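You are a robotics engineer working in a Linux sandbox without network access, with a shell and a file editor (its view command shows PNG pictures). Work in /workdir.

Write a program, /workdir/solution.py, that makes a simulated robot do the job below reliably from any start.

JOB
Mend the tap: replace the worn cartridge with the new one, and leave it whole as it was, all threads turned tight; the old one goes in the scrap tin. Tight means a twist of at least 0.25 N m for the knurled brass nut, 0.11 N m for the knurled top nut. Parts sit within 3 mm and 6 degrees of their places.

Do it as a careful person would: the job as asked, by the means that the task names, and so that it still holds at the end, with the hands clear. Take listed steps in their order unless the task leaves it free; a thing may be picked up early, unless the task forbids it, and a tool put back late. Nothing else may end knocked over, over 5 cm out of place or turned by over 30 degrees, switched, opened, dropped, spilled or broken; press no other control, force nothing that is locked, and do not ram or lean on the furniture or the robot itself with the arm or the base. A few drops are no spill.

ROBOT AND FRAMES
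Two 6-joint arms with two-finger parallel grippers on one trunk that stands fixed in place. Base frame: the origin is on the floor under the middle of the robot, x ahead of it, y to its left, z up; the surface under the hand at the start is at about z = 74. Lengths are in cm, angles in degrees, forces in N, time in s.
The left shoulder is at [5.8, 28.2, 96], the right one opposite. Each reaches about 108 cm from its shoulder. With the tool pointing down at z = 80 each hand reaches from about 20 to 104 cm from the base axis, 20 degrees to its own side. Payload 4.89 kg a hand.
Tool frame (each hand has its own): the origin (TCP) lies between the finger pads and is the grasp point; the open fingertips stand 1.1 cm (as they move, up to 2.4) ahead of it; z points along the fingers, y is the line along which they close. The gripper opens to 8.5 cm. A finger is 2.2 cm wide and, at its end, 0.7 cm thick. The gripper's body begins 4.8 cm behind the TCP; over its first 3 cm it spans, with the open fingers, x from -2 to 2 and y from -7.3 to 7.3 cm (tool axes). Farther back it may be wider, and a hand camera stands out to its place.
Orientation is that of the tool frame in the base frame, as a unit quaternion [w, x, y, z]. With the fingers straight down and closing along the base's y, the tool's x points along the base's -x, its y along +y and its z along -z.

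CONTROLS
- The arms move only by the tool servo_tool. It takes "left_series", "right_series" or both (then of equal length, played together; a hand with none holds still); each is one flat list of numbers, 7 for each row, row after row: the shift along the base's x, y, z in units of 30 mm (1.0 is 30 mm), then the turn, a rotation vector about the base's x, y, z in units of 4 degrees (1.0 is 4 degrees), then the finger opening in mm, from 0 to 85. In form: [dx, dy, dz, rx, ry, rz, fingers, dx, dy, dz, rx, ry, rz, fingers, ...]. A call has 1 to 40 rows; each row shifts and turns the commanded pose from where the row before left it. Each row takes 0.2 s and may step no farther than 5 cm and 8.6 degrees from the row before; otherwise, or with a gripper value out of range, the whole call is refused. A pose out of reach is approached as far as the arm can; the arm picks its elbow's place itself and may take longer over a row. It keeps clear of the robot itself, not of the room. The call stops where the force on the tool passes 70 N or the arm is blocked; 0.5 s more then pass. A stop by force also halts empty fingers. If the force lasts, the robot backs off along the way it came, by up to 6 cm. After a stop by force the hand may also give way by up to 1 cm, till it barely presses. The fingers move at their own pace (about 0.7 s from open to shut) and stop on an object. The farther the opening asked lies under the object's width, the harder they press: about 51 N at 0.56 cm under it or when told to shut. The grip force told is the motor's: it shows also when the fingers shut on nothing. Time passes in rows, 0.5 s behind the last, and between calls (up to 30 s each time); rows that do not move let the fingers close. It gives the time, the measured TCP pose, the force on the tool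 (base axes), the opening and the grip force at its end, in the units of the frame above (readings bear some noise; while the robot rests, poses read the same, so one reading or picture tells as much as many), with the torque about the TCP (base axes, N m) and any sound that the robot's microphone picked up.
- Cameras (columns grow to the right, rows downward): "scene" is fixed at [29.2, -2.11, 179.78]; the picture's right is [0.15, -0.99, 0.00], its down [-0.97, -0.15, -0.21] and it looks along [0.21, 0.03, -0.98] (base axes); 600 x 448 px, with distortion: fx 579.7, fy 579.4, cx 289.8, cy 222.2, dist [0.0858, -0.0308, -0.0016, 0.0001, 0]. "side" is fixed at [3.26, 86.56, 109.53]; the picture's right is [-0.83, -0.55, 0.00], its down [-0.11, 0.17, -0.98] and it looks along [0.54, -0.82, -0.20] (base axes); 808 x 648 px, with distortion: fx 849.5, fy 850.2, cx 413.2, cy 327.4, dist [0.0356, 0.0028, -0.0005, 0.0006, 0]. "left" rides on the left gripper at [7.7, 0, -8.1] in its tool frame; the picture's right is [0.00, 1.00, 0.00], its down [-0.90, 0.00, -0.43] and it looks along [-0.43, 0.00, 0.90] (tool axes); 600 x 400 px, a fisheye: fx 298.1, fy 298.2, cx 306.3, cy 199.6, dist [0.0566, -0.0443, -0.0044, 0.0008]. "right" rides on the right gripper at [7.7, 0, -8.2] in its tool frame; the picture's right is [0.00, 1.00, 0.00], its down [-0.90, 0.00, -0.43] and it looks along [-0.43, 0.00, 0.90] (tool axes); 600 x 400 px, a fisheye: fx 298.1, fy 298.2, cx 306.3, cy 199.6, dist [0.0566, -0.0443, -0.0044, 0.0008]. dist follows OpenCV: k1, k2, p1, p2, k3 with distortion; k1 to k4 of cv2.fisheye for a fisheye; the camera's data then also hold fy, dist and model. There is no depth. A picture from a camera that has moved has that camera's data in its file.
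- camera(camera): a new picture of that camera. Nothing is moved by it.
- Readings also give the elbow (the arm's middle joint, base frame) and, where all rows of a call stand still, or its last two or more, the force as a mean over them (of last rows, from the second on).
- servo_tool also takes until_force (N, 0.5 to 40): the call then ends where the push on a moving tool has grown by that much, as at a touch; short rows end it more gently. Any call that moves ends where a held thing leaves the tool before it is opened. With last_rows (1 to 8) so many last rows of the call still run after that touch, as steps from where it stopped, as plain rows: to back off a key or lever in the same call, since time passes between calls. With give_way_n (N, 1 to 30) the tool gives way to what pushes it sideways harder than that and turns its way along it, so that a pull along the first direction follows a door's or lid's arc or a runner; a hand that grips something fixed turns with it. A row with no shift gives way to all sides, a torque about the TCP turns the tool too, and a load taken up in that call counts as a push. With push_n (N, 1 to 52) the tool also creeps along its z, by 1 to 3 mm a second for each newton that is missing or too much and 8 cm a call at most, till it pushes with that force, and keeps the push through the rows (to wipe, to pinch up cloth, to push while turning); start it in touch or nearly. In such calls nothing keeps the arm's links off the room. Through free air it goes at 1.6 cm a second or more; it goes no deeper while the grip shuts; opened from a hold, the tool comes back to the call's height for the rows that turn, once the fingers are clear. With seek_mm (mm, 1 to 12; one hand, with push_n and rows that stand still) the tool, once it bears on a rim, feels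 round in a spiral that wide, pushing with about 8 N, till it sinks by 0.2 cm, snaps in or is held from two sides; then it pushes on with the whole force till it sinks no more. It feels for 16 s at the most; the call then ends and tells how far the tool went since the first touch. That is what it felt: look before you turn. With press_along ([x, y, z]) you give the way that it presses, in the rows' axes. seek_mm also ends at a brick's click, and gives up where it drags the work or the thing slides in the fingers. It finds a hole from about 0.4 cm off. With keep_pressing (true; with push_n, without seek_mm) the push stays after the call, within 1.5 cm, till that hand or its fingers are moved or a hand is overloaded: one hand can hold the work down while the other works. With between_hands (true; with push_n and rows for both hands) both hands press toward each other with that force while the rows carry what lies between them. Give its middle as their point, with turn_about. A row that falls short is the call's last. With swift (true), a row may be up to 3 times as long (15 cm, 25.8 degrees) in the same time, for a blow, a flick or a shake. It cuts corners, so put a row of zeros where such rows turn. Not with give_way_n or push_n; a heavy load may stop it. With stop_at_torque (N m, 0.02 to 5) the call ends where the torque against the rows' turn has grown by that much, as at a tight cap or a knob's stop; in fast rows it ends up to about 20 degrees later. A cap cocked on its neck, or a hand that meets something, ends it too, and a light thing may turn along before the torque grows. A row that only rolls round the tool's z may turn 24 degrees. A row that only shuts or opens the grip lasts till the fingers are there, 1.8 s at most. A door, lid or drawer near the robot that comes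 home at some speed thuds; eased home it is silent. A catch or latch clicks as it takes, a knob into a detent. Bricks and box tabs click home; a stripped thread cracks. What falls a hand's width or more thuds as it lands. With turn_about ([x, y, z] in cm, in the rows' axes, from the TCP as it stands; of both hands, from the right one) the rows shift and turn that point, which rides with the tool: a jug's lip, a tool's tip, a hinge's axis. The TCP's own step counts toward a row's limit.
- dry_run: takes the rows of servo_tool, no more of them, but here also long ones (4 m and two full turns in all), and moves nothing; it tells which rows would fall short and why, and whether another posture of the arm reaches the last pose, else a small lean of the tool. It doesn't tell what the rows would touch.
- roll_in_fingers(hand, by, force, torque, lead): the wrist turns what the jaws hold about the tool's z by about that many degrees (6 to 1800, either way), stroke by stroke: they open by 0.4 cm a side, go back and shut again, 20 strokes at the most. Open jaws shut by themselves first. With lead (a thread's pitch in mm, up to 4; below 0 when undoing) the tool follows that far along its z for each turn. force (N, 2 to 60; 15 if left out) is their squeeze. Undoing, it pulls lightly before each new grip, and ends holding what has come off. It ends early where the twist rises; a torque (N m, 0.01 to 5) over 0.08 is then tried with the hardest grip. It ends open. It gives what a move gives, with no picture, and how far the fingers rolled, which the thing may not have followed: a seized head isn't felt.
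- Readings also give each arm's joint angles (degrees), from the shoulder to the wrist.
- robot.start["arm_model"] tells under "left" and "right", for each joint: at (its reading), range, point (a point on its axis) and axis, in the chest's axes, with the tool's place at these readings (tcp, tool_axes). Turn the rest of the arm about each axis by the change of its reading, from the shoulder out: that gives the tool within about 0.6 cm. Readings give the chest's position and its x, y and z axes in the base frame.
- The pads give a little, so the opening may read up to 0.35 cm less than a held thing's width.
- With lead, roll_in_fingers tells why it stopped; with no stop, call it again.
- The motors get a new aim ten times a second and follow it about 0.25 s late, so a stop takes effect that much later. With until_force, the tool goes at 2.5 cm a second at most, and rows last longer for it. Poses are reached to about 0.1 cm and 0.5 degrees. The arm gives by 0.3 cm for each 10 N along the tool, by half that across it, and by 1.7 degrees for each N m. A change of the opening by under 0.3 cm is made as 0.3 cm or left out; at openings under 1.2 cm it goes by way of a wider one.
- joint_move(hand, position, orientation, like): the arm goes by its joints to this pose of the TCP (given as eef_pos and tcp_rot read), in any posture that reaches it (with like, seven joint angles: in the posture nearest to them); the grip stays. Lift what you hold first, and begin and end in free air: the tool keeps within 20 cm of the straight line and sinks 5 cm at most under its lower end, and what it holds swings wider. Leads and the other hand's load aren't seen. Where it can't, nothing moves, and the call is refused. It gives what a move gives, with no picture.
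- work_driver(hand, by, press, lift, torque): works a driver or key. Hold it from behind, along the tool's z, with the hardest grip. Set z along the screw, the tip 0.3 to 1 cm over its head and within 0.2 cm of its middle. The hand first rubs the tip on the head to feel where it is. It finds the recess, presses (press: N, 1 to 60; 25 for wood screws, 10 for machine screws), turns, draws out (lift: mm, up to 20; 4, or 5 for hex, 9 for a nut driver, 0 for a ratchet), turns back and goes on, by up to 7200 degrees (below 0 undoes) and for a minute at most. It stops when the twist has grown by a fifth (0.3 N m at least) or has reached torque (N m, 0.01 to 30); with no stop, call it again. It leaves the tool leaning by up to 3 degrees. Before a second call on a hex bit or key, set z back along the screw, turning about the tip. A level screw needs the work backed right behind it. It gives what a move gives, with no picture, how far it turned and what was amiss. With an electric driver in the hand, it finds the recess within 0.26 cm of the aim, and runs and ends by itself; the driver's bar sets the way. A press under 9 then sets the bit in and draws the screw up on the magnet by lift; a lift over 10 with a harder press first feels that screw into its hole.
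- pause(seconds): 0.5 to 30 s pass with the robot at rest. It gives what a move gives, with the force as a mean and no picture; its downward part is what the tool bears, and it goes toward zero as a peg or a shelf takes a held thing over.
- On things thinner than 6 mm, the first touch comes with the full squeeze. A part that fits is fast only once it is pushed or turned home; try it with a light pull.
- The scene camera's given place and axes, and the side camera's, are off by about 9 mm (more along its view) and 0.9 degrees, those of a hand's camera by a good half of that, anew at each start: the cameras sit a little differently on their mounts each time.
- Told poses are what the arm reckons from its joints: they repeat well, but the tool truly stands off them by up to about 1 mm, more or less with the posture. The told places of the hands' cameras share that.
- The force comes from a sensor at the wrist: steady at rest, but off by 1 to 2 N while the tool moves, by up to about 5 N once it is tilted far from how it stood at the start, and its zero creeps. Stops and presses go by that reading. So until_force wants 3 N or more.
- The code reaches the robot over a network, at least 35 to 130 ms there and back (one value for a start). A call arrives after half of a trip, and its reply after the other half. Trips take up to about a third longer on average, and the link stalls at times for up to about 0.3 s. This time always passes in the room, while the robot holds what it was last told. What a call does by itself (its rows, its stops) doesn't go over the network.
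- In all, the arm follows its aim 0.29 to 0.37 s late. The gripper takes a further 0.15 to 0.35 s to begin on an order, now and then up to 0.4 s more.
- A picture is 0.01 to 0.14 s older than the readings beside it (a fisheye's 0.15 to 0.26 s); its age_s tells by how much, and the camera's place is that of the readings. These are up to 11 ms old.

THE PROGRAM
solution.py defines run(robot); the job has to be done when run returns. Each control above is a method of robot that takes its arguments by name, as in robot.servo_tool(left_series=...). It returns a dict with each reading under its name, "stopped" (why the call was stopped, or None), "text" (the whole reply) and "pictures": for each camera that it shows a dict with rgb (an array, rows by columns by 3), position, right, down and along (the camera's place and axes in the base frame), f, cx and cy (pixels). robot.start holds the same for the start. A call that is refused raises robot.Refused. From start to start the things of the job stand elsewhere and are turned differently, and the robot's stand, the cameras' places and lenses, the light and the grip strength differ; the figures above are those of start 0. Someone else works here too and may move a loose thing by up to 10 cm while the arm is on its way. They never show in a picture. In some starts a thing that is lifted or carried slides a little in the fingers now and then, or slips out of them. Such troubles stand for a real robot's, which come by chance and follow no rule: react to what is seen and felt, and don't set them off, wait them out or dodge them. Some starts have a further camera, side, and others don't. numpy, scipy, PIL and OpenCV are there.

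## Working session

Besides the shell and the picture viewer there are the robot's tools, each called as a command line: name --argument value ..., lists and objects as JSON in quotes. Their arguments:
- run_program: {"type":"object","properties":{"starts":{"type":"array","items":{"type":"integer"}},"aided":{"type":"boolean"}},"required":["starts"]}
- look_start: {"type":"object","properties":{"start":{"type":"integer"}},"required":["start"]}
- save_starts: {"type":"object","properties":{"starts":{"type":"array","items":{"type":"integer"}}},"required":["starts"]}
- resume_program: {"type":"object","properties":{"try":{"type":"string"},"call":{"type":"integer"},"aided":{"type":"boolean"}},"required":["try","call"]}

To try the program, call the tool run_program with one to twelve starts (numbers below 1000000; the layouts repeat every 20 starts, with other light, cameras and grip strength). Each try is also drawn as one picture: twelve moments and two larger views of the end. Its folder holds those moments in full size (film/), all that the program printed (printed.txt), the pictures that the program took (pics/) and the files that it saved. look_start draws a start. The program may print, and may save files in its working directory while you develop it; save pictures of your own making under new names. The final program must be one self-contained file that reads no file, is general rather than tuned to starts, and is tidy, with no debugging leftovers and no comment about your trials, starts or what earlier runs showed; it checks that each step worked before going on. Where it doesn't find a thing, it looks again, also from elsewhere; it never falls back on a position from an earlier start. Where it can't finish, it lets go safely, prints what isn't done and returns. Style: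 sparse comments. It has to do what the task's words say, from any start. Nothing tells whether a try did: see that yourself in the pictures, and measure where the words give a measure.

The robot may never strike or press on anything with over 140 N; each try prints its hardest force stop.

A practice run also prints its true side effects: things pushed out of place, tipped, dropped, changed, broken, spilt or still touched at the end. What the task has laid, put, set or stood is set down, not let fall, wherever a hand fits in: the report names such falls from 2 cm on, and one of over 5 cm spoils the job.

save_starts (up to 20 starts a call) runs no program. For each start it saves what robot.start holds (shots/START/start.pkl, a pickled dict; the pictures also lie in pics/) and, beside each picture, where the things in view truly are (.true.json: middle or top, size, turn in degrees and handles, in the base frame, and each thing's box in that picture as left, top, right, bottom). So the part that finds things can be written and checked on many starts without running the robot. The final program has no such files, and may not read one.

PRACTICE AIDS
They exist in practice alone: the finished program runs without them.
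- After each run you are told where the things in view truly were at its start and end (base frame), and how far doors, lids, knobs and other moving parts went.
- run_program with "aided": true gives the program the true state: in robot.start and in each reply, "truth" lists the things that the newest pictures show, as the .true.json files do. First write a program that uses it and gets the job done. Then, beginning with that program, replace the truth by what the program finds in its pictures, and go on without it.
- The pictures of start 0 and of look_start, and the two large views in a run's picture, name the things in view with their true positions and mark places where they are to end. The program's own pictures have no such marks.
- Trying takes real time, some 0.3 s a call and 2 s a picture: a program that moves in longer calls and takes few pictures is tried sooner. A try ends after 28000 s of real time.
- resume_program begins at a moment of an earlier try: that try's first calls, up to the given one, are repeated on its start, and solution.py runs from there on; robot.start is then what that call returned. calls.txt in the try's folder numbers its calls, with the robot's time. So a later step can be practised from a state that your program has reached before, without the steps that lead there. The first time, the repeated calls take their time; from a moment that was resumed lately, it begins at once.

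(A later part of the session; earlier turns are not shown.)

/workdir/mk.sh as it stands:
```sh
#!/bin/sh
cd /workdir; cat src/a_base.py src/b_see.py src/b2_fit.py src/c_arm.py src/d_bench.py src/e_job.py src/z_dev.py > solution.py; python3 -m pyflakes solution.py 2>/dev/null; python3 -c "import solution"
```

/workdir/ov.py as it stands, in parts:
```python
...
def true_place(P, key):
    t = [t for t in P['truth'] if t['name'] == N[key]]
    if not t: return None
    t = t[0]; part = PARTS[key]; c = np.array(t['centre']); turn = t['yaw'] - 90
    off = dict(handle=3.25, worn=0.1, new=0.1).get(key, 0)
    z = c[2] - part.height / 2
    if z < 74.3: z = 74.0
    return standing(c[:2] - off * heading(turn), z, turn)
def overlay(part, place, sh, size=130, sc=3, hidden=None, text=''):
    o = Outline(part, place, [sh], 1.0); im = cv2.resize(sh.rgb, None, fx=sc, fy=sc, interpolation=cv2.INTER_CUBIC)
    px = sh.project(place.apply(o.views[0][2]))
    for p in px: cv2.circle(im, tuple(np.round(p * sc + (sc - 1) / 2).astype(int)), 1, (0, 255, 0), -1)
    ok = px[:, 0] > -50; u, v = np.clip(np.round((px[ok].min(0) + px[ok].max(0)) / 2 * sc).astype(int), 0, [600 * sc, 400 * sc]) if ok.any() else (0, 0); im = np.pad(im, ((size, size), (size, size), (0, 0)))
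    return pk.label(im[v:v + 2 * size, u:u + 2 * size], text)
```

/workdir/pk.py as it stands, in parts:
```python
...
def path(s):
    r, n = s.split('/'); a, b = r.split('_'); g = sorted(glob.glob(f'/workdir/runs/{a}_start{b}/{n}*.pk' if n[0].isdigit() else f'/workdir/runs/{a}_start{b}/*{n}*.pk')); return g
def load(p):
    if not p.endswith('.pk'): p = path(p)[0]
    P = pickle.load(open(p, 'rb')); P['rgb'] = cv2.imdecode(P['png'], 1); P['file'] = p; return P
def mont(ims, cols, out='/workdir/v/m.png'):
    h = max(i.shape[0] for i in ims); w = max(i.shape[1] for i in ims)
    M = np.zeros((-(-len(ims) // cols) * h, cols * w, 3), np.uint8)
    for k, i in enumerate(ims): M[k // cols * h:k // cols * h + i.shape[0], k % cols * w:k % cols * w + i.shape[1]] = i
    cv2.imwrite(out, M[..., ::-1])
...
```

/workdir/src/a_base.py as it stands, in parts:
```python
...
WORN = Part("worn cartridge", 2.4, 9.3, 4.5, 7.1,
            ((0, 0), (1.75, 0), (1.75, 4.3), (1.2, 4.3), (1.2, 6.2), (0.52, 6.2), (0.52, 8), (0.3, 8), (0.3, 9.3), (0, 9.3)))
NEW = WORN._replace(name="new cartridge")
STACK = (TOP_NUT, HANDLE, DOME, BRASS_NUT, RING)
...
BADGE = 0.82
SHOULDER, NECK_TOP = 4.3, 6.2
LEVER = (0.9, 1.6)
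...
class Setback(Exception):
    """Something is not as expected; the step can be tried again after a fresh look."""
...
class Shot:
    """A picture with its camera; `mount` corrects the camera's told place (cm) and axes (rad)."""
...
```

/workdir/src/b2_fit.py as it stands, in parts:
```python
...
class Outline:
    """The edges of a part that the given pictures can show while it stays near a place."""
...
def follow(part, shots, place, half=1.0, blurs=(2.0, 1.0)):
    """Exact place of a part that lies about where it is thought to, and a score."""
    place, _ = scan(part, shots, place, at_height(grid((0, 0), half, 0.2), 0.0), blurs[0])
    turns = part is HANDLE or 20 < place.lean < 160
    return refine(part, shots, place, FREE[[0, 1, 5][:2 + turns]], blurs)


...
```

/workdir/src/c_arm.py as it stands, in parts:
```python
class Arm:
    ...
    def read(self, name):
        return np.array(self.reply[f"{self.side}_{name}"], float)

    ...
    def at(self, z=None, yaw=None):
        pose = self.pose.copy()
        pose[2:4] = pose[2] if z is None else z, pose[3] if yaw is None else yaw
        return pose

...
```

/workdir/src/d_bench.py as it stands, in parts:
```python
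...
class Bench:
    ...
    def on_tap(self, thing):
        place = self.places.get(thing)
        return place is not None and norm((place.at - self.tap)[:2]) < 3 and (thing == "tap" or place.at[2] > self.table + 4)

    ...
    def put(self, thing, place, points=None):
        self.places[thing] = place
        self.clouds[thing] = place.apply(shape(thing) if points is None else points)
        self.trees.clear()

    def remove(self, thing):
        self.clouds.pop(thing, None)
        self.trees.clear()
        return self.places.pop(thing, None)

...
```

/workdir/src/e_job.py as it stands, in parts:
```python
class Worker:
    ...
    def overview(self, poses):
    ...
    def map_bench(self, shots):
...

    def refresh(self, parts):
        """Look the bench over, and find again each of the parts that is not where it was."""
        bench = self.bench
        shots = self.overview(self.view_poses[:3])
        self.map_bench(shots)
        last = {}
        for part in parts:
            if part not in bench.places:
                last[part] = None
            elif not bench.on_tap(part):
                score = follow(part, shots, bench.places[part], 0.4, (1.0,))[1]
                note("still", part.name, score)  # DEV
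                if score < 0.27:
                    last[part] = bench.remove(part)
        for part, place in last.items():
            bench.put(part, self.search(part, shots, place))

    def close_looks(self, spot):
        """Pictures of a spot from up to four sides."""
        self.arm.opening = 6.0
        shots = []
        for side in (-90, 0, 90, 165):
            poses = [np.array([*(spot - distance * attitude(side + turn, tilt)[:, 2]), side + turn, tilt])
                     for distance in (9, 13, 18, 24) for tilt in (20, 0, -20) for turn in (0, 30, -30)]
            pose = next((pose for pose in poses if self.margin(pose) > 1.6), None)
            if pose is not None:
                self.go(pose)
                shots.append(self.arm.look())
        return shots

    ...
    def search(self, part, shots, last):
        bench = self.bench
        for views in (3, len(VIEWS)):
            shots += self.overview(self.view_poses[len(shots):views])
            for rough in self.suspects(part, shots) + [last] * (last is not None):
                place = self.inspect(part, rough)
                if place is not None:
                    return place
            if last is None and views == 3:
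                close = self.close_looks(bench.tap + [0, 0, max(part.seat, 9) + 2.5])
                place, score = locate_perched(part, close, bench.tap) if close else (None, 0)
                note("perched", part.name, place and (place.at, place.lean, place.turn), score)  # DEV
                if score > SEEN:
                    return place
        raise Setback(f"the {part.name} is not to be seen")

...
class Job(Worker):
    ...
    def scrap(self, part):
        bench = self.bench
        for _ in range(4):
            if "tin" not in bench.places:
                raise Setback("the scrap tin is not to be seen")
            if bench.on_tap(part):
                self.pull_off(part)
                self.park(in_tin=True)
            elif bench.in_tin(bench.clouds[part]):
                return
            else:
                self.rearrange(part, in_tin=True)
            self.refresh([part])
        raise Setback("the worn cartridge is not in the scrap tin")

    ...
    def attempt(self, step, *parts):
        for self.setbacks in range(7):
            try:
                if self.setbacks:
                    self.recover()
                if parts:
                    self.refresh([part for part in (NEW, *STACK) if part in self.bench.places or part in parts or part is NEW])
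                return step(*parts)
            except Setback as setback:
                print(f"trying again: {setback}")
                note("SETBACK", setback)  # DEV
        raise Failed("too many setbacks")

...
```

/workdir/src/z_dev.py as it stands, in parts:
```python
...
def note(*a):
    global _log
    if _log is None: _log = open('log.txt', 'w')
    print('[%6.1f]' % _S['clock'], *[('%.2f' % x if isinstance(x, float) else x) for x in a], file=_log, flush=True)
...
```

```bash
cd /workdir && sed -n 300,362p src/e_job.py; cat lg.py pk.py; ls runs
```

```text
                    return room
        return 0.0

    def plain_grasp(self, part, place, yaws=YAWS):
        """The best way of taking a standing part from straight above, or None."""
        if part is HANDLE:
            yaws = wrap(place.turn + 180) + np.arange(-45, 46, 15)
        grasps = [Grasp(part, place, grip_pose(part, place, yaw)) for yaw in yaws]
        rooms = [self.access(grasp, [grasp.way]) for grasp in grasps]
        merits = [min(room, 1.5) - abs(yaw - 30) / 120 if room else -9 for room, yaw in zip(rooms, yaws)]
        return grasps[np.argmax(merits)] if place.lean < 6 and any(rooms) else None

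    def odd_grasps(self, part, place, goal):
        """Ways to take a part however it lies, each with the tilt that brings its lean to `goal`."""
        top, found = place.axes[:, 2], []
        yaws = YAWS if top[2] ** 2 > 0.96 else [wrap(bearing(top) + turn) for turn in (0, 180)]
        if part is HANDLE:
            yaws = [yaw for yaw in np.r_[yaws, place.turn, wrap(place.turn + 180)] if abs(wrap(yaw - place.turn, 180)) < 47]
        for yaw, tilt in product(yaws, np.arange(-60, 61, 7.5)):
            lean = np.degrees(np.arctan2(-top[:2] @ heading(yaw), top[2]))
            final = min((wrap(tilt + end - lean) for end in (goal, -goal)), key=abs)
            if abs(final) > 61 or (abs(final - tilt) < 30 and tilt % 15):
                continue
            if place.lean < 25:
                grasp = Grasp(part, place, grip_pose(part, place, yaw, tilt))
            else:
                grasp = Grasp(part, place, pinch_pose(part, place, yaw, tilt, final), thickness(part))
            ways = [grasp.way, [-HOVER * attitude(yaw, tilt)[:, 2]]]
            ways += [[(0, 0, 0.6), (*out, 0.6), (*out, 3)] for out in 6 * heading(yaw + np.array([0, 180]))]
            room = self.access(grasp, ways)
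            if room:
                found.append((min(room, 1.2) - (tilt ** 2 + final ** 2) / 2000 - len(grasp.way) / 4, grasp, final))
        return [entry[1:] for entry in sorted(found, key=lambda entry: -entry[0])]

    def parking(self, grasp, tilt, wish, in_tin=False):
        """A pose in which a part can be set down on bare wood or in the tin, or None."""
        bench, part = self.bench, grasp.part
        room = bench.room()
        spots = bench.tin_spots() if in_tin else bench.free_spots(max(part.width / 2, 1.9))[:150]
        yaws = sorted(YAWS[::2], key=lambda yaw: abs(yaw - wish) + abs(yaw - 30) / 2)
        over_origin = [grasp.pose_over(np.zeros(3), yaw, tilt) for yaw in yaws]
        for least, spot, pose in product((1.3, 0.5), spots, over_origin):
            pose = shifted(pose, spot)
            options = dict(opening=grasp.opening, load=grasp.load, ignore=(part,))
            if self.margin(pose, **options) < least:
                continue
            place = grasp.place_at(pose)
            points = place.apply(shape(part))
            fits = bench.in_tin(points) if in_tin else room[bench.cells(points)].min() > 1.4
            if fits and self.sweep([pose, raised(pose, HOVER)], least, **options) >= least:
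                if in_tin or (self.plain_grasp(part, place) if place.lean < 6 else self.odd_grasps(part, place, 0)):
                    return pose
        return None

    def pick(self, grasp):
        arm, path = self.arm, [shifted(grasp.pose, shift) for shift in grasp.way]
        arm.opening = grasp.opening
        self.go(path[-1], trim=True)
        self.close_in(*path[-2::-1], grasp.pose)
        self.grip(grasp)
        self.bench.remove(grasp.part)
        self.snap("gripped", grasp.part)  # DEV
        arm.move(*path, step=1.2)
#!/usr/bin/env python3
# lg.py run_start pattern before after
import sys,re
def short(l):
    l=re.sub(r'\s+',' ',l.strip()); l=l.replace('[ ','[').replace(' ]',']').replace('.0,',',').replace('; the commanded pose is now the measured one','').replace('red pressure ','').replace(' cartridge','').replace('np.float64','').replace('array','')
    return l[:int(sys.argv[5]) if len(sys.argv)>5 else 200]
a,b=sys.argv[1].split('_'); L=[l for l in open(f'/workdir/runs/{a}_start{b}/log.txt')]
B,A=int(sys.argv[3]),int(sys.argv[4]); keep=set()
for i,l in enumerate(L):
    if re.search(sys.argv[2],l): keep|=set(range(max(0,i-B),min(len(L),i+A+1)))
print('==',sys.argv[1])
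for i in sorted(keep): print(short(L[i]))
#!/usr/bin/env python3
# pk.py cols scale [crop=l,t,r,b] run/NNN ...   -> v/m.png
import sys, glob, pickle, cv2, numpy as np
def path(s):
    r, n = s.split('/'); a, b = r.split('_'); g = sorted(glob.glob(f'/workdir/runs/{a}_start{b}/{n}*.pk' if n[0].isdigit() else f'/workdir/runs/{a}_start{b}/*{n}*.pk')); return g
def load(p):
    if not p.endswith('.pk'): p = path(p)[0]
    P = pickle.load(open(p, 'rb')); P['rgb'] = cv2.imdecode(P['png'], 1); P['file'] = p; return P
def mont(ims, cols, out='/workdir/v/m.png'):
    h = max(i.shape[0] for i in ims); w = max(i.shape[1] for i in ims)
    M = np.zeros((-(-len(ims) // cols) * h, cols * w, 3), np.uint8)
    for k, i in enumerate(ims): M[k // cols * h:k // cols * h + i.shape[0], k % cols * w:k % cols * w + i.shape[1]] = i
    cv2.imwrite(out, M[..., ::-1])
def label(im, t):
    im = np.ascontiguousarray(im); cv2.putText(im, t, (3, 12), 0, 0.42, (0, 0, 0), 3); cv2.putText(im, t, (3, 12), 0, 0.42, (255, 255, 0), 1); return im
if __name__ == '__main__':
    cols, sc = int(sys.argv[1]), float(sys.argv[2]); crop = None; ims = []
    for a in sys.argv[3:]:
        if a.startswith('crop='): crop = list(map(int, a[5:].split(','))); continue
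        for p in path(a):
            im = load(p)['rgb']
            if crop: im = im[crop[1]:crop[3], crop[0]:crop[2]]
            ims.append(label(cv2.resize(im, None, fx=sc, fy=sc, interpolation=cv2.INTER_CUBIC if sc > 1 else cv2.INTER_AREA), p.split('start')[1][:-3]))
    mont(ims, cols)
002_start0
003_start0
004_start0
005_start0
006_start0
007_start0
008_start0
009_start0
010_start0
011_start11
011_start15
011_start2
011_start4
012_start21
012_start23
012_start27
012_start28
012_start30
012_start32
012_start33
012_start37
013_start0
013_start11
013_start21
013_start4
014_start0
014_start10
014_start12
014_start13
014_start2
014_start3
014_start4
014_start5
014_start6
014_start7
014_start8
014_start9
015_start0
```

```bash
cd /workdir && python3 - <<'E'
import re
p='src/e_job.py'; s=open(p).read()
old=s[s.index("    def refresh(self, parts):"):s.index("    def close_looks(self, spot):")]
new='''    def refresh(self, needed):
        """Look the bench over, and find again each loose part that is not where it was."""
        bench = self.bench
        shots = self.overview(self.view_poses[:3])
        self.map_bench(shots)
        last = {}
        for part in (NEW, WORN, *STACK):
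            if part not in bench.places:
                last[part] = None
            elif not bench.on_tap(part):
                score = follow(part, shots, bench.places[part], 0.4, (1.0,))[1]
                note("still", part.name, score)  # DEV
                if score < 0.27:
                    last[part] = bench.remove(part)
        for part, place in last.items():
            found = self.search(part, shots, place)
            if found is None and part is needed:
                raise Setback(f"the {part.name} is not to be seen")
            if found is not None:
                bench.put(part, found)

'''
s=s.replace(old,new)
s=s.replace('''                    return place
        raise Setback(f"the {part.name} is not to be seen")

    # ---- gripping''','''                    return place
        return None

    # ---- gripping''')
s=s.replace("self.refresh([part])","self.refresh(part)")
s=s.replace("self.refresh([part for part in (NEW, *STACK) if part in self.bench.places or part in parts or part is NEW])","self.refresh(*parts)")
open(p,'w').write(s)
E
./mk.sh; cat > sm.py <<'E'
#!/usr/bin/env python3
# sm.py RUN [starts] : compact summary
import sys,re,glob,os
run=sys.argv[1]
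for d in sorted(glob.glob(f'/workdir/runs/{run}_start*'),key=lambda d:int(d.split('start')[1])):
    if len(sys.argv)>2 and d.split('start')[1] not in sys.argv[2:]: continue
    print('==',os.path.basename(d))
    try: L=open(d+'/log.txt').read().split('\n')
    except Exception as e: print(e); continue
    still={}; out={}
    for l in L:
        m=re.search(r'still (\w+) \w* ?([\d.]+)$',l)
        if m: still.setdefault(m[1],[]).append(float(m[2]))
        m=re.search(r'\] (find_tin|find_leaflet|find_wall|see|slide) .* (-?[\d.]+)$',l)
        if m: out.setdefault(m[1],[]).append(float(m[2]))
    print('  still',{k:(min(v),max(v)) for k,v in still.items()})
    print('  ',{k:(min(v),max(v)) for k,v in out.items()})
    print('   slide',[l.split()[-2] for l in L if '] slide' in l],'fitted',[l.split()[-1] for l in L if '] fitted' in l],'eases',sum('] ease' in l for l in L))
    for l in L:
        if re.search('SETBACK|FAILED|\] (inspect|perched|rearrange)|heard: (thud|crack)',l): print('  ',re.sub(r'\s+',' ',l).replace('array','').replace('np.float64','')[:170])
    print('   end',L[-2][:8] if len(L)>1 else '')
E
```

```text
(no output)
```

run_program --starts '[8,4]' --aided true

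```text
start 8: the program ran to its end; ended at 916 s after 584 calls; force stops 0; side effects: none; picture: runs/016_start8/film.png
truly, at the start (base frame, cm): new cartridge middle [59.9, 14.5, 78.6], turned 66.0 degrees; chrome handle middle [64.7, 8.0, 86.0], turned -90.0 degrees; chrome dome middle [68.0, 8.0, 83.3], turned -90.0 degrees; knurled top nut middle [68.0, 8.0, 87.7], turned -90.0 degrees; scrap tin top [62.0, -9.5, 74.4], turned -90.0 degrees; leaflet middle [76.7, 39.8, 88.3], turned -92.0 degrees; wall lamp plug middle [84.7, 41.2, 112.2], turned -90.0 degrees; scrap tin middle [62.0, -9.5, 75.4], turned -90.0 degrees; teal mailer left front ear middle [57.1, -30.5, 74.1], turned to -0.0 degrees (shut 90.0, open 0.0); teal mailer left inner wall middle [65.6, -23.2, 74.1], turned to 0.0 degrees (shut 90.0, open 0.0); teal mailer left wall top middle [65.6, -26.4, 74.1], turned to 0.0 degrees (shut 90.0, open 0.0); teal mailer left outer wall middle [65.6, -29.7, 74.1], turned to -0.0 degrees (shut 90.0, open 0.0); teal mailer left back ear middle [74.1, -30.5, 74.1], turned to 0.0 degrees (shut 90.0, open 0.0); teal mailer front wall middle [57.0, -42.0, 74.1], turned to 0.0 degrees (shut 90.0, open 0.0); wall lamp cord middle [84.5, 34.6, 134.3]; teal mailer middle [65.6, -42.0, 74.1], turned -90.0 degrees
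truly, at the end (base frame, cm): new cartridge middle [67.9, 8.1, 83.2], turned -90.0 degrees; red pressure ring middle [61.9, 22.5, 74.5], turned -75.0 degrees; chrome handle middle [76.8, 9.8, 74.9], turned -165.0 degrees; knurled brass nut middle [75.5, -6.0, 75.0], turned -89.0 degrees; chrome dome middle [59.0, 1.6, 75.5], turned -45.0 degrees; knurled top nut middle [78.6, 1.5, 74.8], turned 153.0 degrees; worn cartridge middle [61.8, -9.5, 79.0], turned -74.0 degrees; scrap tin top [62.0, -9.5, 74.4], turned -90.0 degrees; scrap tin middle [62.0, -9.5, 75.4], turned -90.0 degrees; leaflet middle [76.7, 39.8, 88.3], turned -92.0 degrees; wall lamp plug middle [84.7, 41.2, 112.2], turned -90.0 degrees; teal mailer left inner wall middle [65.6, -23.2, 74.1], turned to 0.0 degrees (shut 90.0, open 0.0); teal mailer left wall top middle [65.6, -26.4, 74.1], turned to 0.0 degrees (shut 90.0, open 0.0)
truly, parts that move: teal mailer left front ear turns from 90 (shut) to 0 (open) degrees: -0 at the start, -0 to -0 on the way, -0 at the end; teal mailer left inner wall turns from 90 (shut) to 0 (open) degrees: 0 at the start, 0 to 0 on the way, 0 at the end; teal mailer left wall top turns from 90 (shut) to 0 (open) degrees: 0 at the start, 0 to 0 on the way, 0 at the end; teal mailer left outer wall turns from 90 (shut) to 0 (open) degrees: -0 at the start, -0 to -0 on the way, -0 at the end; teal mailer left back ear turns from 90 (shut) to 0 (open) degrees: 0 at the start, 0 to 0 on the way, 0 at the end; teal mailer front wall turns from 90 (shut) to 0 (open) degrees: 0 at the start, 0 to 0 on the way, 0 at the end; teal mailer left lid wing turns from 90 (shut) to 0 (open) degrees: 0 at the start, 0 to 0 on the way, 0 at the end; teal mailer lid turns from 90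 (shut) to 0 (open) degrees: -0 at the start, -0 to -0 on the way, -0 at the end
trying again: the new cartridge does not sit home
trying again: the new cartridge does not sit home
trying again: the new cartridge does not sit home
trying again: the new cartridge does not sit home
trying again: the new cartridge does not sit home
trying again: the new cartridge does not sit home
trying again: the new cartridge does not sit home
Stopped: too many setbacks. Not done: fit the new cartridge; fit the pressure ring; fit the brass nut; fit the dome; fit the handle; fit the top nut; check the scrap tin.

start 4: the program ran to its end; ended at 920 s after 591 calls; force stops 0; side effects: none; picture: runs/016_start4/film.png
truly, at the start (base frame, cm): new cartridge middle [48.4, 8.3, 78.6], turned -164.0 degrees; chrome handle middle [54.7, -7.0, 86.0], turned -90.0 degrees; chrome dome middle [58.0, -7.0, 83.3], turned -90.0 degrees; knurled top nut middle [58.0, -7.0, 87.7], turned -90.0 degrees; scrap tin top [46.9, -9.4, 74.4], turned 97.0 degrees; wall lamp plug middle [74.8, 26.2, 112.2], turned -90.0 degrees; leaflet middle [63.7, 23.7, 88.3], turned -102.0 degrees; wall lamp cord middle [74.5, 19.5, 134.3]; teal mailer left inner wall middle [55.6, -38.2, 74.1], turned to 0.0 degrees (shut 90.0, open 0.0); teal mailer left back ear middle [64.1, -45.5, 74.1], turned to 0.0 degrees (shut 90.0, open 0.0); teal mailer left wall top middle [55.6, -41.4, 74.1], turned to 0.0 degrees (shut 90.0, open 0.0); teal mailer left lid wing middle [72.7, -46.6, 74.1], turned to 0.0 degrees (shut 90.0, open 0.0); teal mailer left outer wall middle [55.6, -44.7, 74.1], turned to -0.0 degrees (shut 90.0, open 0.0); scrap tin middle [46.9, -9.4, 75.4], turned 97.0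 degrees; teal mailer left front ear middle [47.1, -45.5, 74.1], turned to -0.0 degrees (shut 90.0, open 0.0); teal mailer back wall middle [64.2, -57.0, 74.1], turned to -0.0 degrees (shut 90.0, open 0.0)
truly, at the end (base frame, cm): new cartridge middle [57.9, -7.0, 83.2], turned -90.0 degrees; red pressure ring middle [47.4, 1.6, 74.5], turned -75.0 degrees; chrome handle middle [61.8, -19.7, 74.9], turned -75.0 degrees; knurled brass nut middle [49.0, -22.5, 75.0], turned -90.0 degrees; chrome dome middle [67.0, -4.5, 75.5], turned -135.0 degrees; knurled top nut middle [68.6, -13.6, 74.8], turned 151.0 degrees; worn cartridge middle [45.2, -10.4, 79.0], turned -74.0 degrees; scrap tin top [46.9, -9.4, 74.4], turned 97.0 degrees; scrap tin middle [46.9, -9.4, 75.4], turned 97.0 degrees; leaflet middle [63.7, 23.7, 88.3], turned -102.0 degrees; wall lamp plug middle [74.8, 26.2, 112.2], turned -90.0 degrees; teal mailer left inner wall middle [55.6, -38.2, 74.1], turned to 0.0 degrees (shut 90.0, open 0.0); teal mailer left wall top middle [55.6, -41.4, 74.1], turned to 0.0 degrees (shut 90.0, open 0.0); teal mailer left outer wall middle [55.6, -44.7, 74.1], turned to -0.0 degrees (shut 90.0, open 0.0)
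truly, parts that move: teal mailer left inner wall turns from 90 (shut) to 0 (open) degrees: 0 at the start, 0 to 0 on the way, 0 at the end; teal mailer left back ear turns from 90 (shut) to 0 (open) degrees: 0 at the start, 0 to 0 on the way, 0 at the end; teal mailer left wall top turns from 90 (shut) to 0 (open) degrees: 0 at the start, 0 to 0 on the way, 0 at the end; teal mailer left lid wing turns from 90 (shut) to 0 (open) degrees: 0 at the start, 0 to 0 on the way, 0 at the end; teal mailer left outer wall turns from 90 (shut) to 0 (open) degrees: -0 at the start, -0 to -0 on the way, -0 at the end; teal mailer left front ear turns from 90 (shut) to 0 (open) degrees: -0 at the start, -0 to -0 on the way, -0 at the end; teal mailer back wall turns from 90 (shut) to 0 (open) degrees: -0 at the start, -0 to -0 on the way, -0 at the end; teal mailer lid turns from 90 (shut) to 0 (open) degrees: -0 at the start, -0 to -0 on the way, -0 at the end
trying again: the new cartridge does not sit home
trying again: the new cartridge does not sit home
trying again: the new cartridge does not sit home
trying again: the new cartridge does not sit home
trying again: the new cartridge does not sit home
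trying again: the new cartridge does not sit home
trying again: the new cartridge does not sit home
Stopped: too many setbacks. Not done: fit the new cartridge; fit the pressure ring; fit the brass nut; fit the dome; fit the handle; fit the top nut; check the scrap tin.
```

```bash
cd /workdir && python3 sm.py 016 | cut -c1-220 | head -40; python3 lg.py 016_8 'fitted' 14 1 230 | head -36
```

```text
== 016_start4
  still {'new': (0.5, 0.51), 'top': (0.38, 0.43), 'handle': (0.5, 0.52), 'dome': (0.54, 0.56), 'brass': (0.64, 0.65), 'pressure': (0.45, 0.47), 'worn': (0.38, 0.4)}
   {'find_leaflet': (0.61, 0.81), 'find_wall': (0.47, 0.51), 'find_tin': (0.86, 0.93), 'see': (0.45, 0.48), 'slide': (0.32, 0.36)}
   slide ['-0.04', '-0.15', '-0.14', '-0.22', '-0.06', '0.13', '-0.11'] fitted ['0.47', '0.52', '0.52', '0.50', '0.50', '0.51', '0.51'] eases 7
   [ 458.4] SETBACK the new cartridge does not sit home
   [ 536.9] SETBACK the new cartridge does not sit home
   [ 611.8] SETBACK the new cartridge does not sit home
   [ 686.9] SETBACK the new cartridge does not sit home
   [ 763.3] SETBACK the new cartridge does not sit home
   [ 839.3] SETBACK the new cartridge does not sit home
   [ 917.8] SETBACK the new cartridge does not sit home
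   [ 917.8] FAILED too many setbacks
   end [ 917.8]
== 016_start8
  still {'new': (0.47, 0.5), 'top': (0.39, 0.46), 'handle': (0.47, 0.55), 'dome': (0.58, 0.61), 'brass': (0.59, 0.61), 'pressure': (0.45, 0.48), 'worn': (0.4, 0.42)}
   {'find_leaflet': (0.49, 0.65), 'find_wall': (0.39, 0.47), 'find_tin': (0.66, 0.99), 'see': (0.47, 0.49), 'slide': (0.28, 0.33)}
   slide ['0.13', '-0.18', '-0.01', '-0.08', '-0.06', '-0.05', '-0.03'] fitted ['0.48', '0.46', '0.46', '0.45', '0.46', '0.46', '0.48'] eases 7
   [ 457.0] SETBACK the new cartridge does not sit home
   [ 532.6] SETBACK the new cartridge does not sit home
   [ 608.9] SETBACK the new cartridge does not sit home
   [ 683.2] SETBACK the new cartridge does not sit home
   [ 763.9] SETBACK the new cartridge does not sit home
   [ 837.8] SETBACK the new cartridge does not sit home
   [ 913.5] SETBACK the new cartridge does not sit home
   [ 913.5] FAILED too many setbacks
   end [ 913.5]
== 016_8
[405.4] still handle 0.55
[405.4] still dome 0.60
[405.4] still brass nut 0.61
[405.4] still pressure ring 0.46
[410.3] pic 051_read_lug_new [66.18 18.44 86.66 30.13 -0.14]
[410.3] lug [59.81 14.57 74.04] 0.61 (([59.8 , 14.57]), (-24.622825527434998))
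[412.6] pic 052_take_new [59.66 14.56 87.72 35.38 0.07]
[412.6] see new [59.89 14.64 74.04] -24.62 0.49
[421.3] pic 053_gripped_new [59.87 14.7 81.18 35.38 0.25] new(59.8, 14.5, 78.7, 65, 0)
[430.6] pic 054_has_slid_new [68.05 8.01 93.22 -120.1 0.1] new(67.9, 8.1, 90.7, -90, 1)
[430.6] slide new 0.13 0.32
[434.7] ease new 0 0 0 -0.23
[450.8] proud new 0.45
[455.9] proud new 0.48
[455.9] fitted new 0.48
[457.0] pic 055_after_new [68.02 7.98 92.18 -120.1 -0.3] new(67.9, 8, 83.2, -90, 0)
[477.4] pic 059_gripped_new [68.11 8.04 86.26 14.95 -0.21] new(67.9, 8.1, 83.2, -90, 0)
[479.3] pulled new [0.6 -1. -10.2] 2.39
[484.1] pic 060_carried_new [57.58 15. 84.71 29.8 -0.28] new(57.4, 14.9, 81.6, -75, 0)
[487.3] set down new [57.57 15.04 81.14 30. 0.] 0.61
[491.9] pic 061_read_lug_new [64.01 18.67 86.45 29.8 -0.25] new(57.4, 15, 78.6, -75, 0)
[491.9] lug [57.64 15.05 74.04] 0.60 (([57.63, 15.04]), (-164.6695672067916))
[494.1] pic 062_take_new [57.67 14.99 87.66 30.27 -0.11]
[494.1] see new [57.65 15.08 74.04] -164.67 0.47
[501.5] pic 063_gripped_new [57.62 15.13 81.08 30.27 -0.22] new(57.4, 15.1, 78.7, -75, 0)
[506.1] pic 064_has_slid_new [68.1 8.04 93.19 14.93 -0.23] new(67.8, 8, 90.8, -91, 0)
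[506.1] slide new -0.18 0.28
[509.9] ease new 0 0 0 -0.29
[526.4] proud new 0.46
[531.6] proud new 0.46
[531.6] fitted new 0.46
[532.6] pic 065_after_new [68.05 8.06 92.21 14.93 -0.44] new(67.9, 8.1, 83.2, -91, 0)
[552.9] pic 069_gripped_new [68.06 8.04 86.03 14.93 0.13]
[554.8] pulled new [-0.9 0.1 -10.4] 2.39
[559.7] pic 070_carried_new [57.54 15.08 84.62 29.8 -0.17] new(57.4, 15.1, 81.7, -76, 0)/workdir/sm.py:20: SyntaxWarning: invalid escape sequence '\]'
  if re.search('SETBACK|FAILED|\] (inspect|perched|rearrange)|heard: (thud|crack)',l): print('  ',re.sub(r'\s+',' ',l).replace('array','').replace('np.float64','')[:170])
```

```bash
cd /workdir && sed -i "s/if re.search('SETBACK/if re.search(r'SETBACK/" sm.py; grep -n "press_home" -A22 src_v1/e_job.py | sed -n 1,70p; python3 lg.py 014_8 'new\(' 2 3 200 | tail -22; sed -n '/^ *[0-9]* .*/p' runs/016_start8/calls.txt | awk 'NR>=268 && NR<=285' | cut -c1-260
```

```text
279:    def press_home(self, part, opening, top):
280-        """Push a part down with the fingertips on its top; returns how far it stands proud."""
281-        arm = self.arm
282-        z = self.bench.table + top + fingertips(opening)
283-        arm.move(arm.at(z=z + 1.3))
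284-        arm.fingers(opening)
285-        arm.trim()
286-        arm.move(arm.at(z=z - 2.0), step=0.2, until_force=38)
287-        note("pressed", part.name, arm.pose[2] - z, arm.force, arm.gap)
288-        arm.move(arm.at(z=z + 0.8))
289-        arm.move(arm.at(z=z - 0.6), step=0.15, until_force=4)
290-        note("proud", part.name, arm.pose[2] - z, arm.force)
291-        return arm.pose[2] - z
292-
293-    # ---- on the table ----
294-
295-    def grasps(self, part, place, yaws=YAWS, tilts=(0,), bottom=0.0):
296-        """Poses in which the hand can take a part where it stands, the best first."""
297-        if part is HANDLE:
298-            yaws = [wrap(place[2] + 180) + turn for turn in (0, -15, 15, -30, 30, -45, 45)]
299-        found = []
300-        for tilt in tilts:
301-            for yaw in yaws:
--
531:        self.press_home(NEW, 1.6, NEW.seat + 6.2)
532-        arm.move(self.over_tap(yaw), rest=2)
533-        self.snap("after", NEW)
534-
535-    def put_on(self, part):
536-        arm, bench = self.arm, self.bench
537-        place = self.take(part, lambda place: self.grasps(part, place))
538-        if part.pitch:
539-            low, yaw = self.stroke_range(part.width + 1.8)
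540-        elif part is HANDLE:
541-            yaw = wrap(arm.pose[3] + 180 - place[2])
542-        else:
543-            yaw = self.tap_yaw(part.width + 1.8, arm.pose[3])
544-        self.go(self.over_tap(yaw), trim=True)
545-        self.snap("over", part)
546-        home = bench.table + part.seat + part.hold
547-        miss = self.lower(home + 3 * part.pitch, 4.0, above=0.8)
548-        note("touch", part.name, miss, arm.force)
549-        if miss > 0.35:
550-            self.snap("stuck", part)
551-            raise Failed(f"the {part.name} does not go on")
552-        if part is DOME:
553-            self.release(1.0)
554:            self.press_home(part, 2.9, part.seat + part.height)
555-        if part.pitch:
556-            note("tight after", self.tighten(part, low, yaw))
557-        self.release(1.8)
558-        arm.move(arm.at(z=bench.table + TAP_HOVER), rest=2)
559-        if part is HANDLE:
560-            bench.put_part(part, [*bench.tap[:2], 180], part.seat)
561-        self.snap("after", part)
562-
563-    def mend(self):
564-        self.survey()
565-        note("bench", self.arm.side, self.bench.places, self.bench.tap)
566-        for part in STACK:
567-            self.take_off(part)
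568-        self.scrap()
569-        self.fit_new()
570-        for part in reversed(STACK):
571-            self.put_on(part)
572-        note("top", self.touch_top() - self.bench.table)
573-        self.go(self.within_reach([*(self.bench.tap + VIEWS[1]), 0, 5]))
574-        self.snap("end", TOP_NUT)
575-
576-
== 014_8
268 430.6 s servo_tool
269 430.6 s camera
270 433.2 s servo_tool
271 434.7 s servo_tool
272 435.9 s servo_tool
273 437.9 s servo_tool
274 440.0 s servo_tool
275 441.1 s servo_tool
276 442.3 s servo_tool
277 447.3 s servo_tool
278 448.2 s servo_tool
279 449.0 s servo_tool
280 450.8 s servo_tool
281 452.5 s servo_tool
282 453.4 s servo_tool
283 454.2 s servo_tool
284 455.9 s servo_tool
285 457.0 s servo_tool
```

```bash
cd /workdir && for r in 014_8 014_3 014_6 014_7 014_10 013_21; do python3 lg.py $r '(pressed|proud)' 2 1 220 | head -14; done; sed -n 515,533p src_v1/e_job.py
```

```text
== 014_8
[351.8] inserted 0.31 [-2.5 -1.4 11.]
[351.8] pic 050_in_new [68.09 8.07 85.93 -120.25 -0.08] new(67.9, 8.1, 83.4, -90, 0)
[359.8] pressed new 0.49 [0.5 0.2 3.2] 1.56
[362.2] proud new 0.50 [0.8 -0.3 0.5]
[363.6] pic 051_after_new [68.01 7.99 92.21 -120.25 -0.14] new(67.9, 8, 83.2, -90, 1)
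[527.7] touch dome 0.08 [0.6 -0.2 0.9]
[537.5] !! stopped in row 17 (right hand): the force on the tool changed by as much as was asked; the commanded pose now ['heard: snap'] [68.14 8.08 87.22 60.1 0.51] 2.85 [0.2 -0.1 5.2]
[537.5] pressed dome 0.01 [0.2 -0.1 5.2] 2.85
[540.1] proud dome 0.03 [0.7 -0.1 0.4]
[542.8] pic 066_after_dome [68.06 7.99 92.26 60.1 0.06] dome(68, 8, 83.3, -46, 0)
== 014_3
[356.3] inserted 0.49 [-1.6 2.3 13.8]
[356.3] pic 050_in_new [83.1 7.98 86.22 -165.07 -0.08] new(82.9, 8, 83.6, -90, 0)
[364.7] pressed new 0.51 [-1.4 2.1 3.5] 1.57
[367.0] proud new 0.50 [-0.1 0.3 0.6]
[368.6] pic 051_after_new [83.05 7.98 92.3 -165.07 -0.] new(82.9, 8, 83.2, -90, 1)
[560.4] touch dome 0.15 [-0.7 0.9 0.9]
[568.5] !! ['heard: snap'] [83.07 8.01 87.31 14.93 0.42] 2.80 [-8.3 3.7 33.9]
[568.5] pressed dome -2.00 [-8.3 3.7 33.9] 2.80
[569.5] !! stopped in row 1 (left hand): the held thing left the tool [] [83.07 8.01 88.11 14.93 0.23] 2.91 [-0.5 0.9 -0.4]
== 014_6
[396.5] inserted 0.46 [-2.4 -1.5 13.1]
[396.5] pic 057_in_new [83.02 -1.96 86.04 30.16 -0.06] new(82.9, -2, 83.6, -90, 0)
[405.1] pressed new 0.52 [-0.8 -0.9 2.6] 1.57
[407.5] proud new 0.50 [-0.2 0.1 0.7]
[409.0] pic 058_after_new [82.98 -1.95 92.2 30.16 -0.05] new(82.9, -2, 83.2, -90, 2)
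[585.9] touch dome 0.06 [-0.6 -0.3 1.5]
[594.1] !! ['heard: snap'] [83. -1.95 87.15 60. 0.08] 2.80 [-6.1 -3.9 33.3]
[594.1] pressed dome -2.00 [-6.1 -3.9 33.3] 2.80
[595.1] !! stopped in row 1 (right hand): the held thing left the tool [] [82.97 -1.95 88.02 60. -0.02] 2.53 [-0.5 -0.5 -0.2]
== 014_7
== 014_10
[359.6] inserted 0.20 [0.2 0.3 9.]
[359.6] pic 051_in_new [73.12 12.94 85.78 165.07 -0.2] new(72.9, 13, 83.3, -89, 0)
[367.5] pressed new 0.47 [-0.5 0.3 3.7] 1.56
[369.8] proud new 0.45 [-0.2 0.6 1.2]
[371.2] pic 052_after_new [73.04 12.94 92.13 165.07 -0.34] new(72.9, 13, 83.2, -89, 0)
== 013_21
[577.8] pic 057_over_dome [82.94 -7.09 92.13 60. -0.43] dome(82.9, -7.1, 91, -45, 1)
[582.9] touch dome 0.11 [-0.6 -1.5 1.]
[584.9] pressed -0.01 [-3.1 -0.8 21.1] []
[588.6] pic 058_after_dome [82.96 -7.08 92.19 60. -0.06] dome(83, -7, 83.5, -46, 0)
        raise Failed("the new cartridge cannot be taken the right way round")

    def insert(self, yaw):
        arm, bench = self.arm, self.bench
        self.go(raised(self.over_tap(yaw), 1.0), trim=True)
        self.snap("over", NEW)
        home = bench.table + NEW.seat + NEW.hold
        miss = self.lower(home + 3.0, 6, above=1.4, below=0)
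        note("entered", miss, arm.force)
        if miss < 0.3:
            miss = self.lower(home, 17, above=4.0, below=0.3)
        note("inserted", miss, arm.force)
        self.snap("in", NEW)
        if miss > 2.5:
            raise Failed("the new cartridge does not go home")
        self.release(1.0)
        self.press_home(NEW, 1.6, NEW.seat + 6.2)
        arm.move(self.over_tap(yaw), rest=2)
        self.snap("after", NEW)
```

```bash
cd /workdir && cat ov.py; grep -n "new(" runs/014_start8/log.txt | tail -3 | cut -c1-200; ls runs/016_start8/*.pk | head -20
```

```text
import pk, tl, numpy as np, cv2
G = tl.build(['a_base','b_see','b2_fit']); globals().update(G)
np.set_printoptions(precision=2, suppress=True, linewidth=200)
PARTS = dict(top=TOP_NUT, handle=HANDLE, dome=DOME, brass=BRASS_NUT, pressure=RING, worn=WORN, new=NEW)
N = dict(top='knurled top nut', handle='chrome handle', dome='chrome dome', brass='knurled brass nut', pressure='red pressure ring', worn='worn cartridge', new='new cartridge')
def true_place(P, key):
    t = [t for t in P['truth'] if t['name'] == N[key]]
    if not t: return None
    t = t[0]; part = PARTS[key]; c = np.array(t['centre']); turn = t['yaw'] - 90
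    off = dict(handle=3.25, worn=0.1, new=0.1).get(key, 0)
    z = c[2] - part.height / 2
    if z < 74.3: z = 74.0
    return standing(c[:2] - off * heading(turn), z, turn)
def overlay(part, place, sh, size=130, sc=3, hidden=None, text=''):
    o = Outline(part, place, [sh], 1.0); im = cv2.resize(sh.rgb, None, fx=sc, fy=sc, interpolation=cv2.INTER_CUBIC)
    px = sh.project(place.apply(o.views[0][2]))
    for p in px: cv2.circle(im, tuple(np.round(p * sc + (sc - 1) / 2).astype(int)), 1, (0, 255, 0), -1)
    ok = px[:, 0] > -50; u, v = np.clip(np.round((px[ok].min(0) + px[ok].max(0)) / 2 * sc).astype(int), 0, [600 * sc, 400 * sc]) if ok.any() else (0, 0); im = np.pad(im, ((size, size), (size, size), (0, 0)))
    return pk.label(im[v:v + 2 * size, u:u + 2 * size], text)
runs/016_start8/000_find_tap.pk
runs/016_start8/001_find_tap.pk
runs/016_start8/002_overview.pk
runs/016_start8/003_overview.pk
runs/016_start8/004_overview.pk
runs/016_start8/005_overview.pk
runs/016_start8/006_overview.pk
runs/016_start8/007_survey.pk
runs/016_start8/008_survey.pk
runs/016_start8/009_survey.pk
runs/016_start8/010_survey.pk
runs/016_start8/011_survey.pk
runs/016_start8/012_survey.pk
runs/016_start8/013_survey.pk
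runs/016_start8/014_survey.pk
runs/016_start8/015_overview.pk
runs/016_start8/016_overview.pk
runs/016_start8/017_overview.pk
runs/016_start8/018_gripped_top.pk
runs/016_start8/019_carried_top.pk
```

```bash
cd /workdir && cat > t_x.py <<'E'
from ov import *
ims=[]
for f in ('016_8/052','016_8/053','016_8/055','016_8/054'):
    P=pk.load(f); sh=Shot(P,P['mount']); pl=true_place(P,'new')
    o=overlay(NEW,pl,sh,size=260,sc=3,text=f); ims.append(o)
pk.mont(ims,4)
E
python3 t_x.py; grep -o "new cartridge middle[^;]*" runs/014_start8/*.txt | head; grep -n "new(" runs/014_start8/log.txt | grep -o "new([^)]*)" | tail -3
```

```text
(no output)
```

View /workdir/v/m.png

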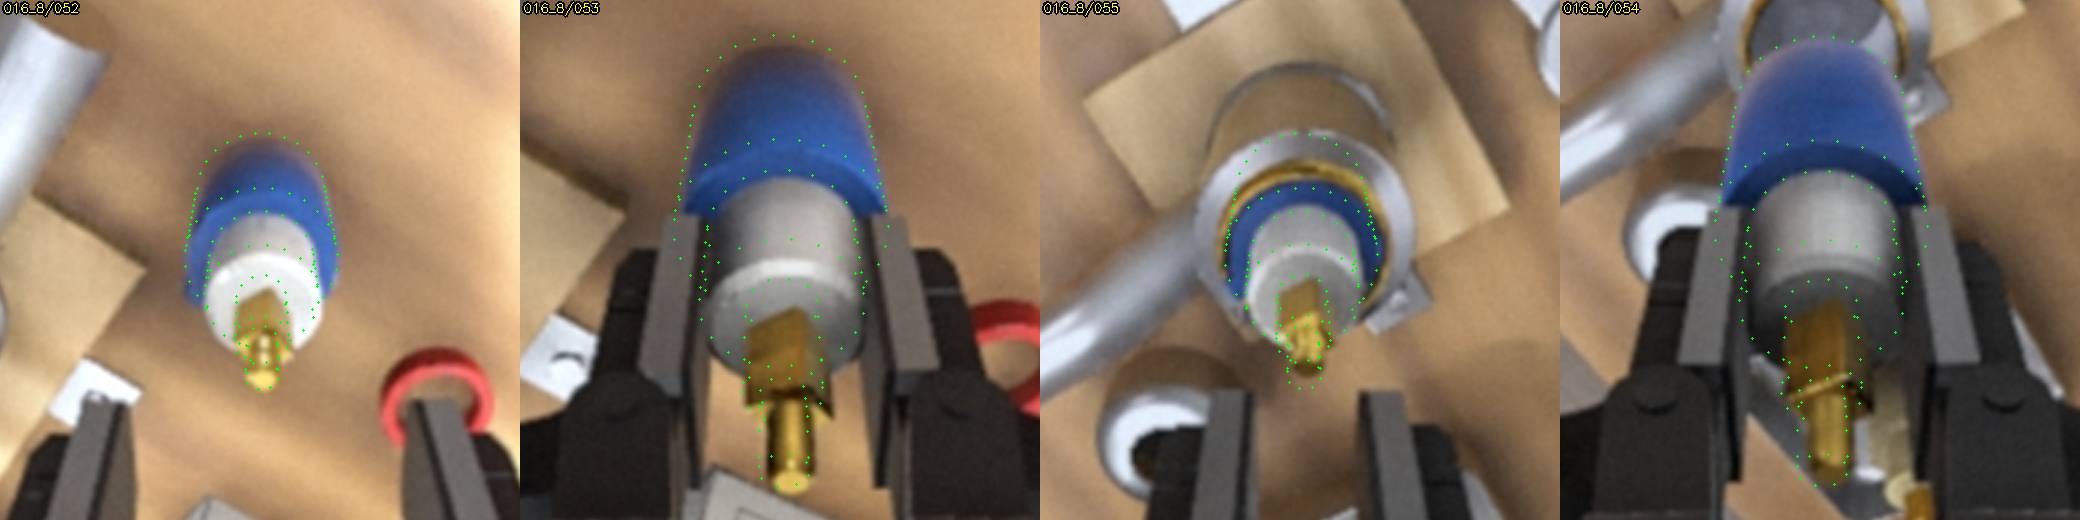

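```bash
cd /workdir && cat > t_prof.py <<'E'
from ov import *
import glob
fs=[f for f in sorted(glob.glob('runs/016_start*/*take_new.pk')+glob.glob('runs/016_start*/*read_lug_new.pk')+glob.glob('runs/014_start*/*see_new.pk'))][::2]
D=[]
for f in fs:
    P=pk.load(f); sh=Shot(P,P['mount']); pl=true_place(P,'new')
    if pl is None or pl.at[2]>74.1: continue
    D.append((sh,follow(NEW,[sh],pl,0.2)[0]))
print(len(D))
def prof(v):
    R,h1,r2,h2,c,r3,h3,r4,H=v
    return ((0,0),(R,0),(R,h1),(r2,h1),(r2,h2-c),(r2-c,h2),(r3,h2),(r3,h3),(r4,h3),(r4,H),(0,H))
def sc(v):
    part=NEW._replace(profile=prof(v)); return np.mean([Outline(part,pl,[sh],1.0).score(pl)[0] for sh,pl in D])
v=np.array([1.75,4.3,1.2,6.7,0.2,0.52,8,0.3,9.3])
print(np.mean([Outline(NEW,pl,[sh],1.0).score(pl)[0] for sh,pl in D]))
for it in range(2):
    for i in range(8):
        ds=np.linspace(-1,1,9)*(0.4 if i in(1,3,6) else 0.12)
        s=[sc(v+np.eye(9)[i]*d) for d in ds]; v[i]+=ds[np.argmax(s)]
        if it: print(i,v[i],np.round(s,3))
    part=NEW._replace(profile=prof(v)); D=[(sh,follow(part,[sh],pl,0.2)[0]) for sh,pl in D]
    print(v,sc(v))
E
python3 t_prof.py
```

```text
25
0.4772072757914038
[1.75 4.2  1.23 6.6  0.11 0.49 8.   0.18 9.3 ] 0.48791316388622086
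0 1.75 [0.43 0.46 0.47 0.48 0.49 0.48 0.47 0.45 0.43]
1 4.2 [0.45 0.46 0.47 0.48 0.49 0.49 0.48 0.46 0.45]
2 1.23 [0.37 0.41 0.45 0.47 0.49 0.48 0.46 0.43 0.39]
3 6.6000000000000005 [0.46 0.47 0.47 0.48 0.49 0.48 0.46 0.44 0.43]
4 -0.009999999999999981 [0.5  0.49 0.49 0.49 0.49 0.49 0.48 0.48 0.48]
5 0.49 [0.48 0.49 0.49 0.5  0.5  0.49 0.49 0.48 0.46]
6 8.0 [0.49 0.49 0.49 0.5  0.5  0.49 0.49 0.49 0.49]
7 0.15 [0.5  0.5  0.5  0.5  0.5  0.49 0.49 0.49 0.49]
[ 1.75  4.2   1.23  6.6  -0.01  0.49  8.    0.15  9.3 ] 0.5093353732062735
```

```bash
cd /workdir && python3 - <<'E'
p='src/a_base.py'; s=open(p).read()
s=s.replace("((0, 0), (1.75, 0), (1.75, 4.3), (1.2, 4.3), (1.2, 6.2), (0.52, 6.2), (0.52, 8), (0.3, 8), (0.3, 9.3), (0, 9.3))","((0, 0), (1.75, 0), (1.75, 4.25), (1.2, 4.25), (1.2, 6.6), (0.5, 6.6), (0.5, 8), (0.25, 8), (0.25, 9.3), (0, 9.3))")
s=s.replace("SHOULDER, NECK_TOP = 4.3, 6.2","SHOULDER, NECK_TOP = 4.3, 6.65")
open(p,'w').write(s)
E
./mk.sh; grep -n "fitted" -B30 runs/016_start8/log.txt | grep -v still | head -5 | cut -c1-150; python3 - <<'E'
import re
L=open('/workdir/runs/016_start8/log.txt').read().split('\n')
for l in L:
    if 'STEP' in l or 'set down' in l or 'pulled' in l: print(re.sub(r'\s+',' ',l)[:120])
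    if 'fit the new' in l: break
E
```

```text
127-[ 396.6] STEP fit the new cartridge
128-[ 400.8]   pic 048_overview [ 54.31  23.34 111.98   0.34   4.93]
129-[ 403.1]   pic 049_overview [ 54.3    5.33 112.05   0.34   5.04]
130-[ 405.4]   pic 050_overview [ 60.31  -8.64 110.08   0.34   5.04]
131-[ 405.4] find_leaflet [77.07 39.79] -1.50 0.56
[ 0.0] STEP look the bench over
[ 52.0] STEP take off the top nut
[ 140.3] pulled top nut [ 0. 0.3 -0.4] 2.47
[ 149.3] set down top nut [78.57 1.54 76.59 0. 0. ] 0.01
[ 152.2] STEP take off the handle
[ 173.3] pulled handle [ 0.3 0.6 -0.8] 3.95
[ 181.7] set down handle [ 77.72 6.63 76.49 -60. 0. ] -0.04
[ 184.6] STEP take off the dome
[ 208.2] pulled dome [ 0.6 0.3 -0.5] 5.43
[ 216.5] set down dome [59.07 1.54 76.69 60. 0. ] 0.13
[ 219.4] STEP take off the brass nut
[ 312.1] pulled brass nut [-0.1 0. -1. ] 4.79
[ 321.0] set down brass nut [ 75.57 -5.96 76.54 120. 0. ] 0.00
[ 323.9] STEP take off the pressure ring
[ 345.4] pulled pressure ring [ 0.7 0.5 -0.7] 3.38
[ 353.9] set down pressure ring [62.07 22.54 76.59 30. 0. ] -0.03
[ 356.8] STEP put the worn cartridge in the scrap tin
[ 376.9] pulled worn cartridge [ 0.2 0.4 -11.9] 2.39
[ 385.2] set down worn cartridge [62.07 -9.46 81.49 30. 0. ] 0.03
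[ 396.6] STEP fit the new cartridge
```

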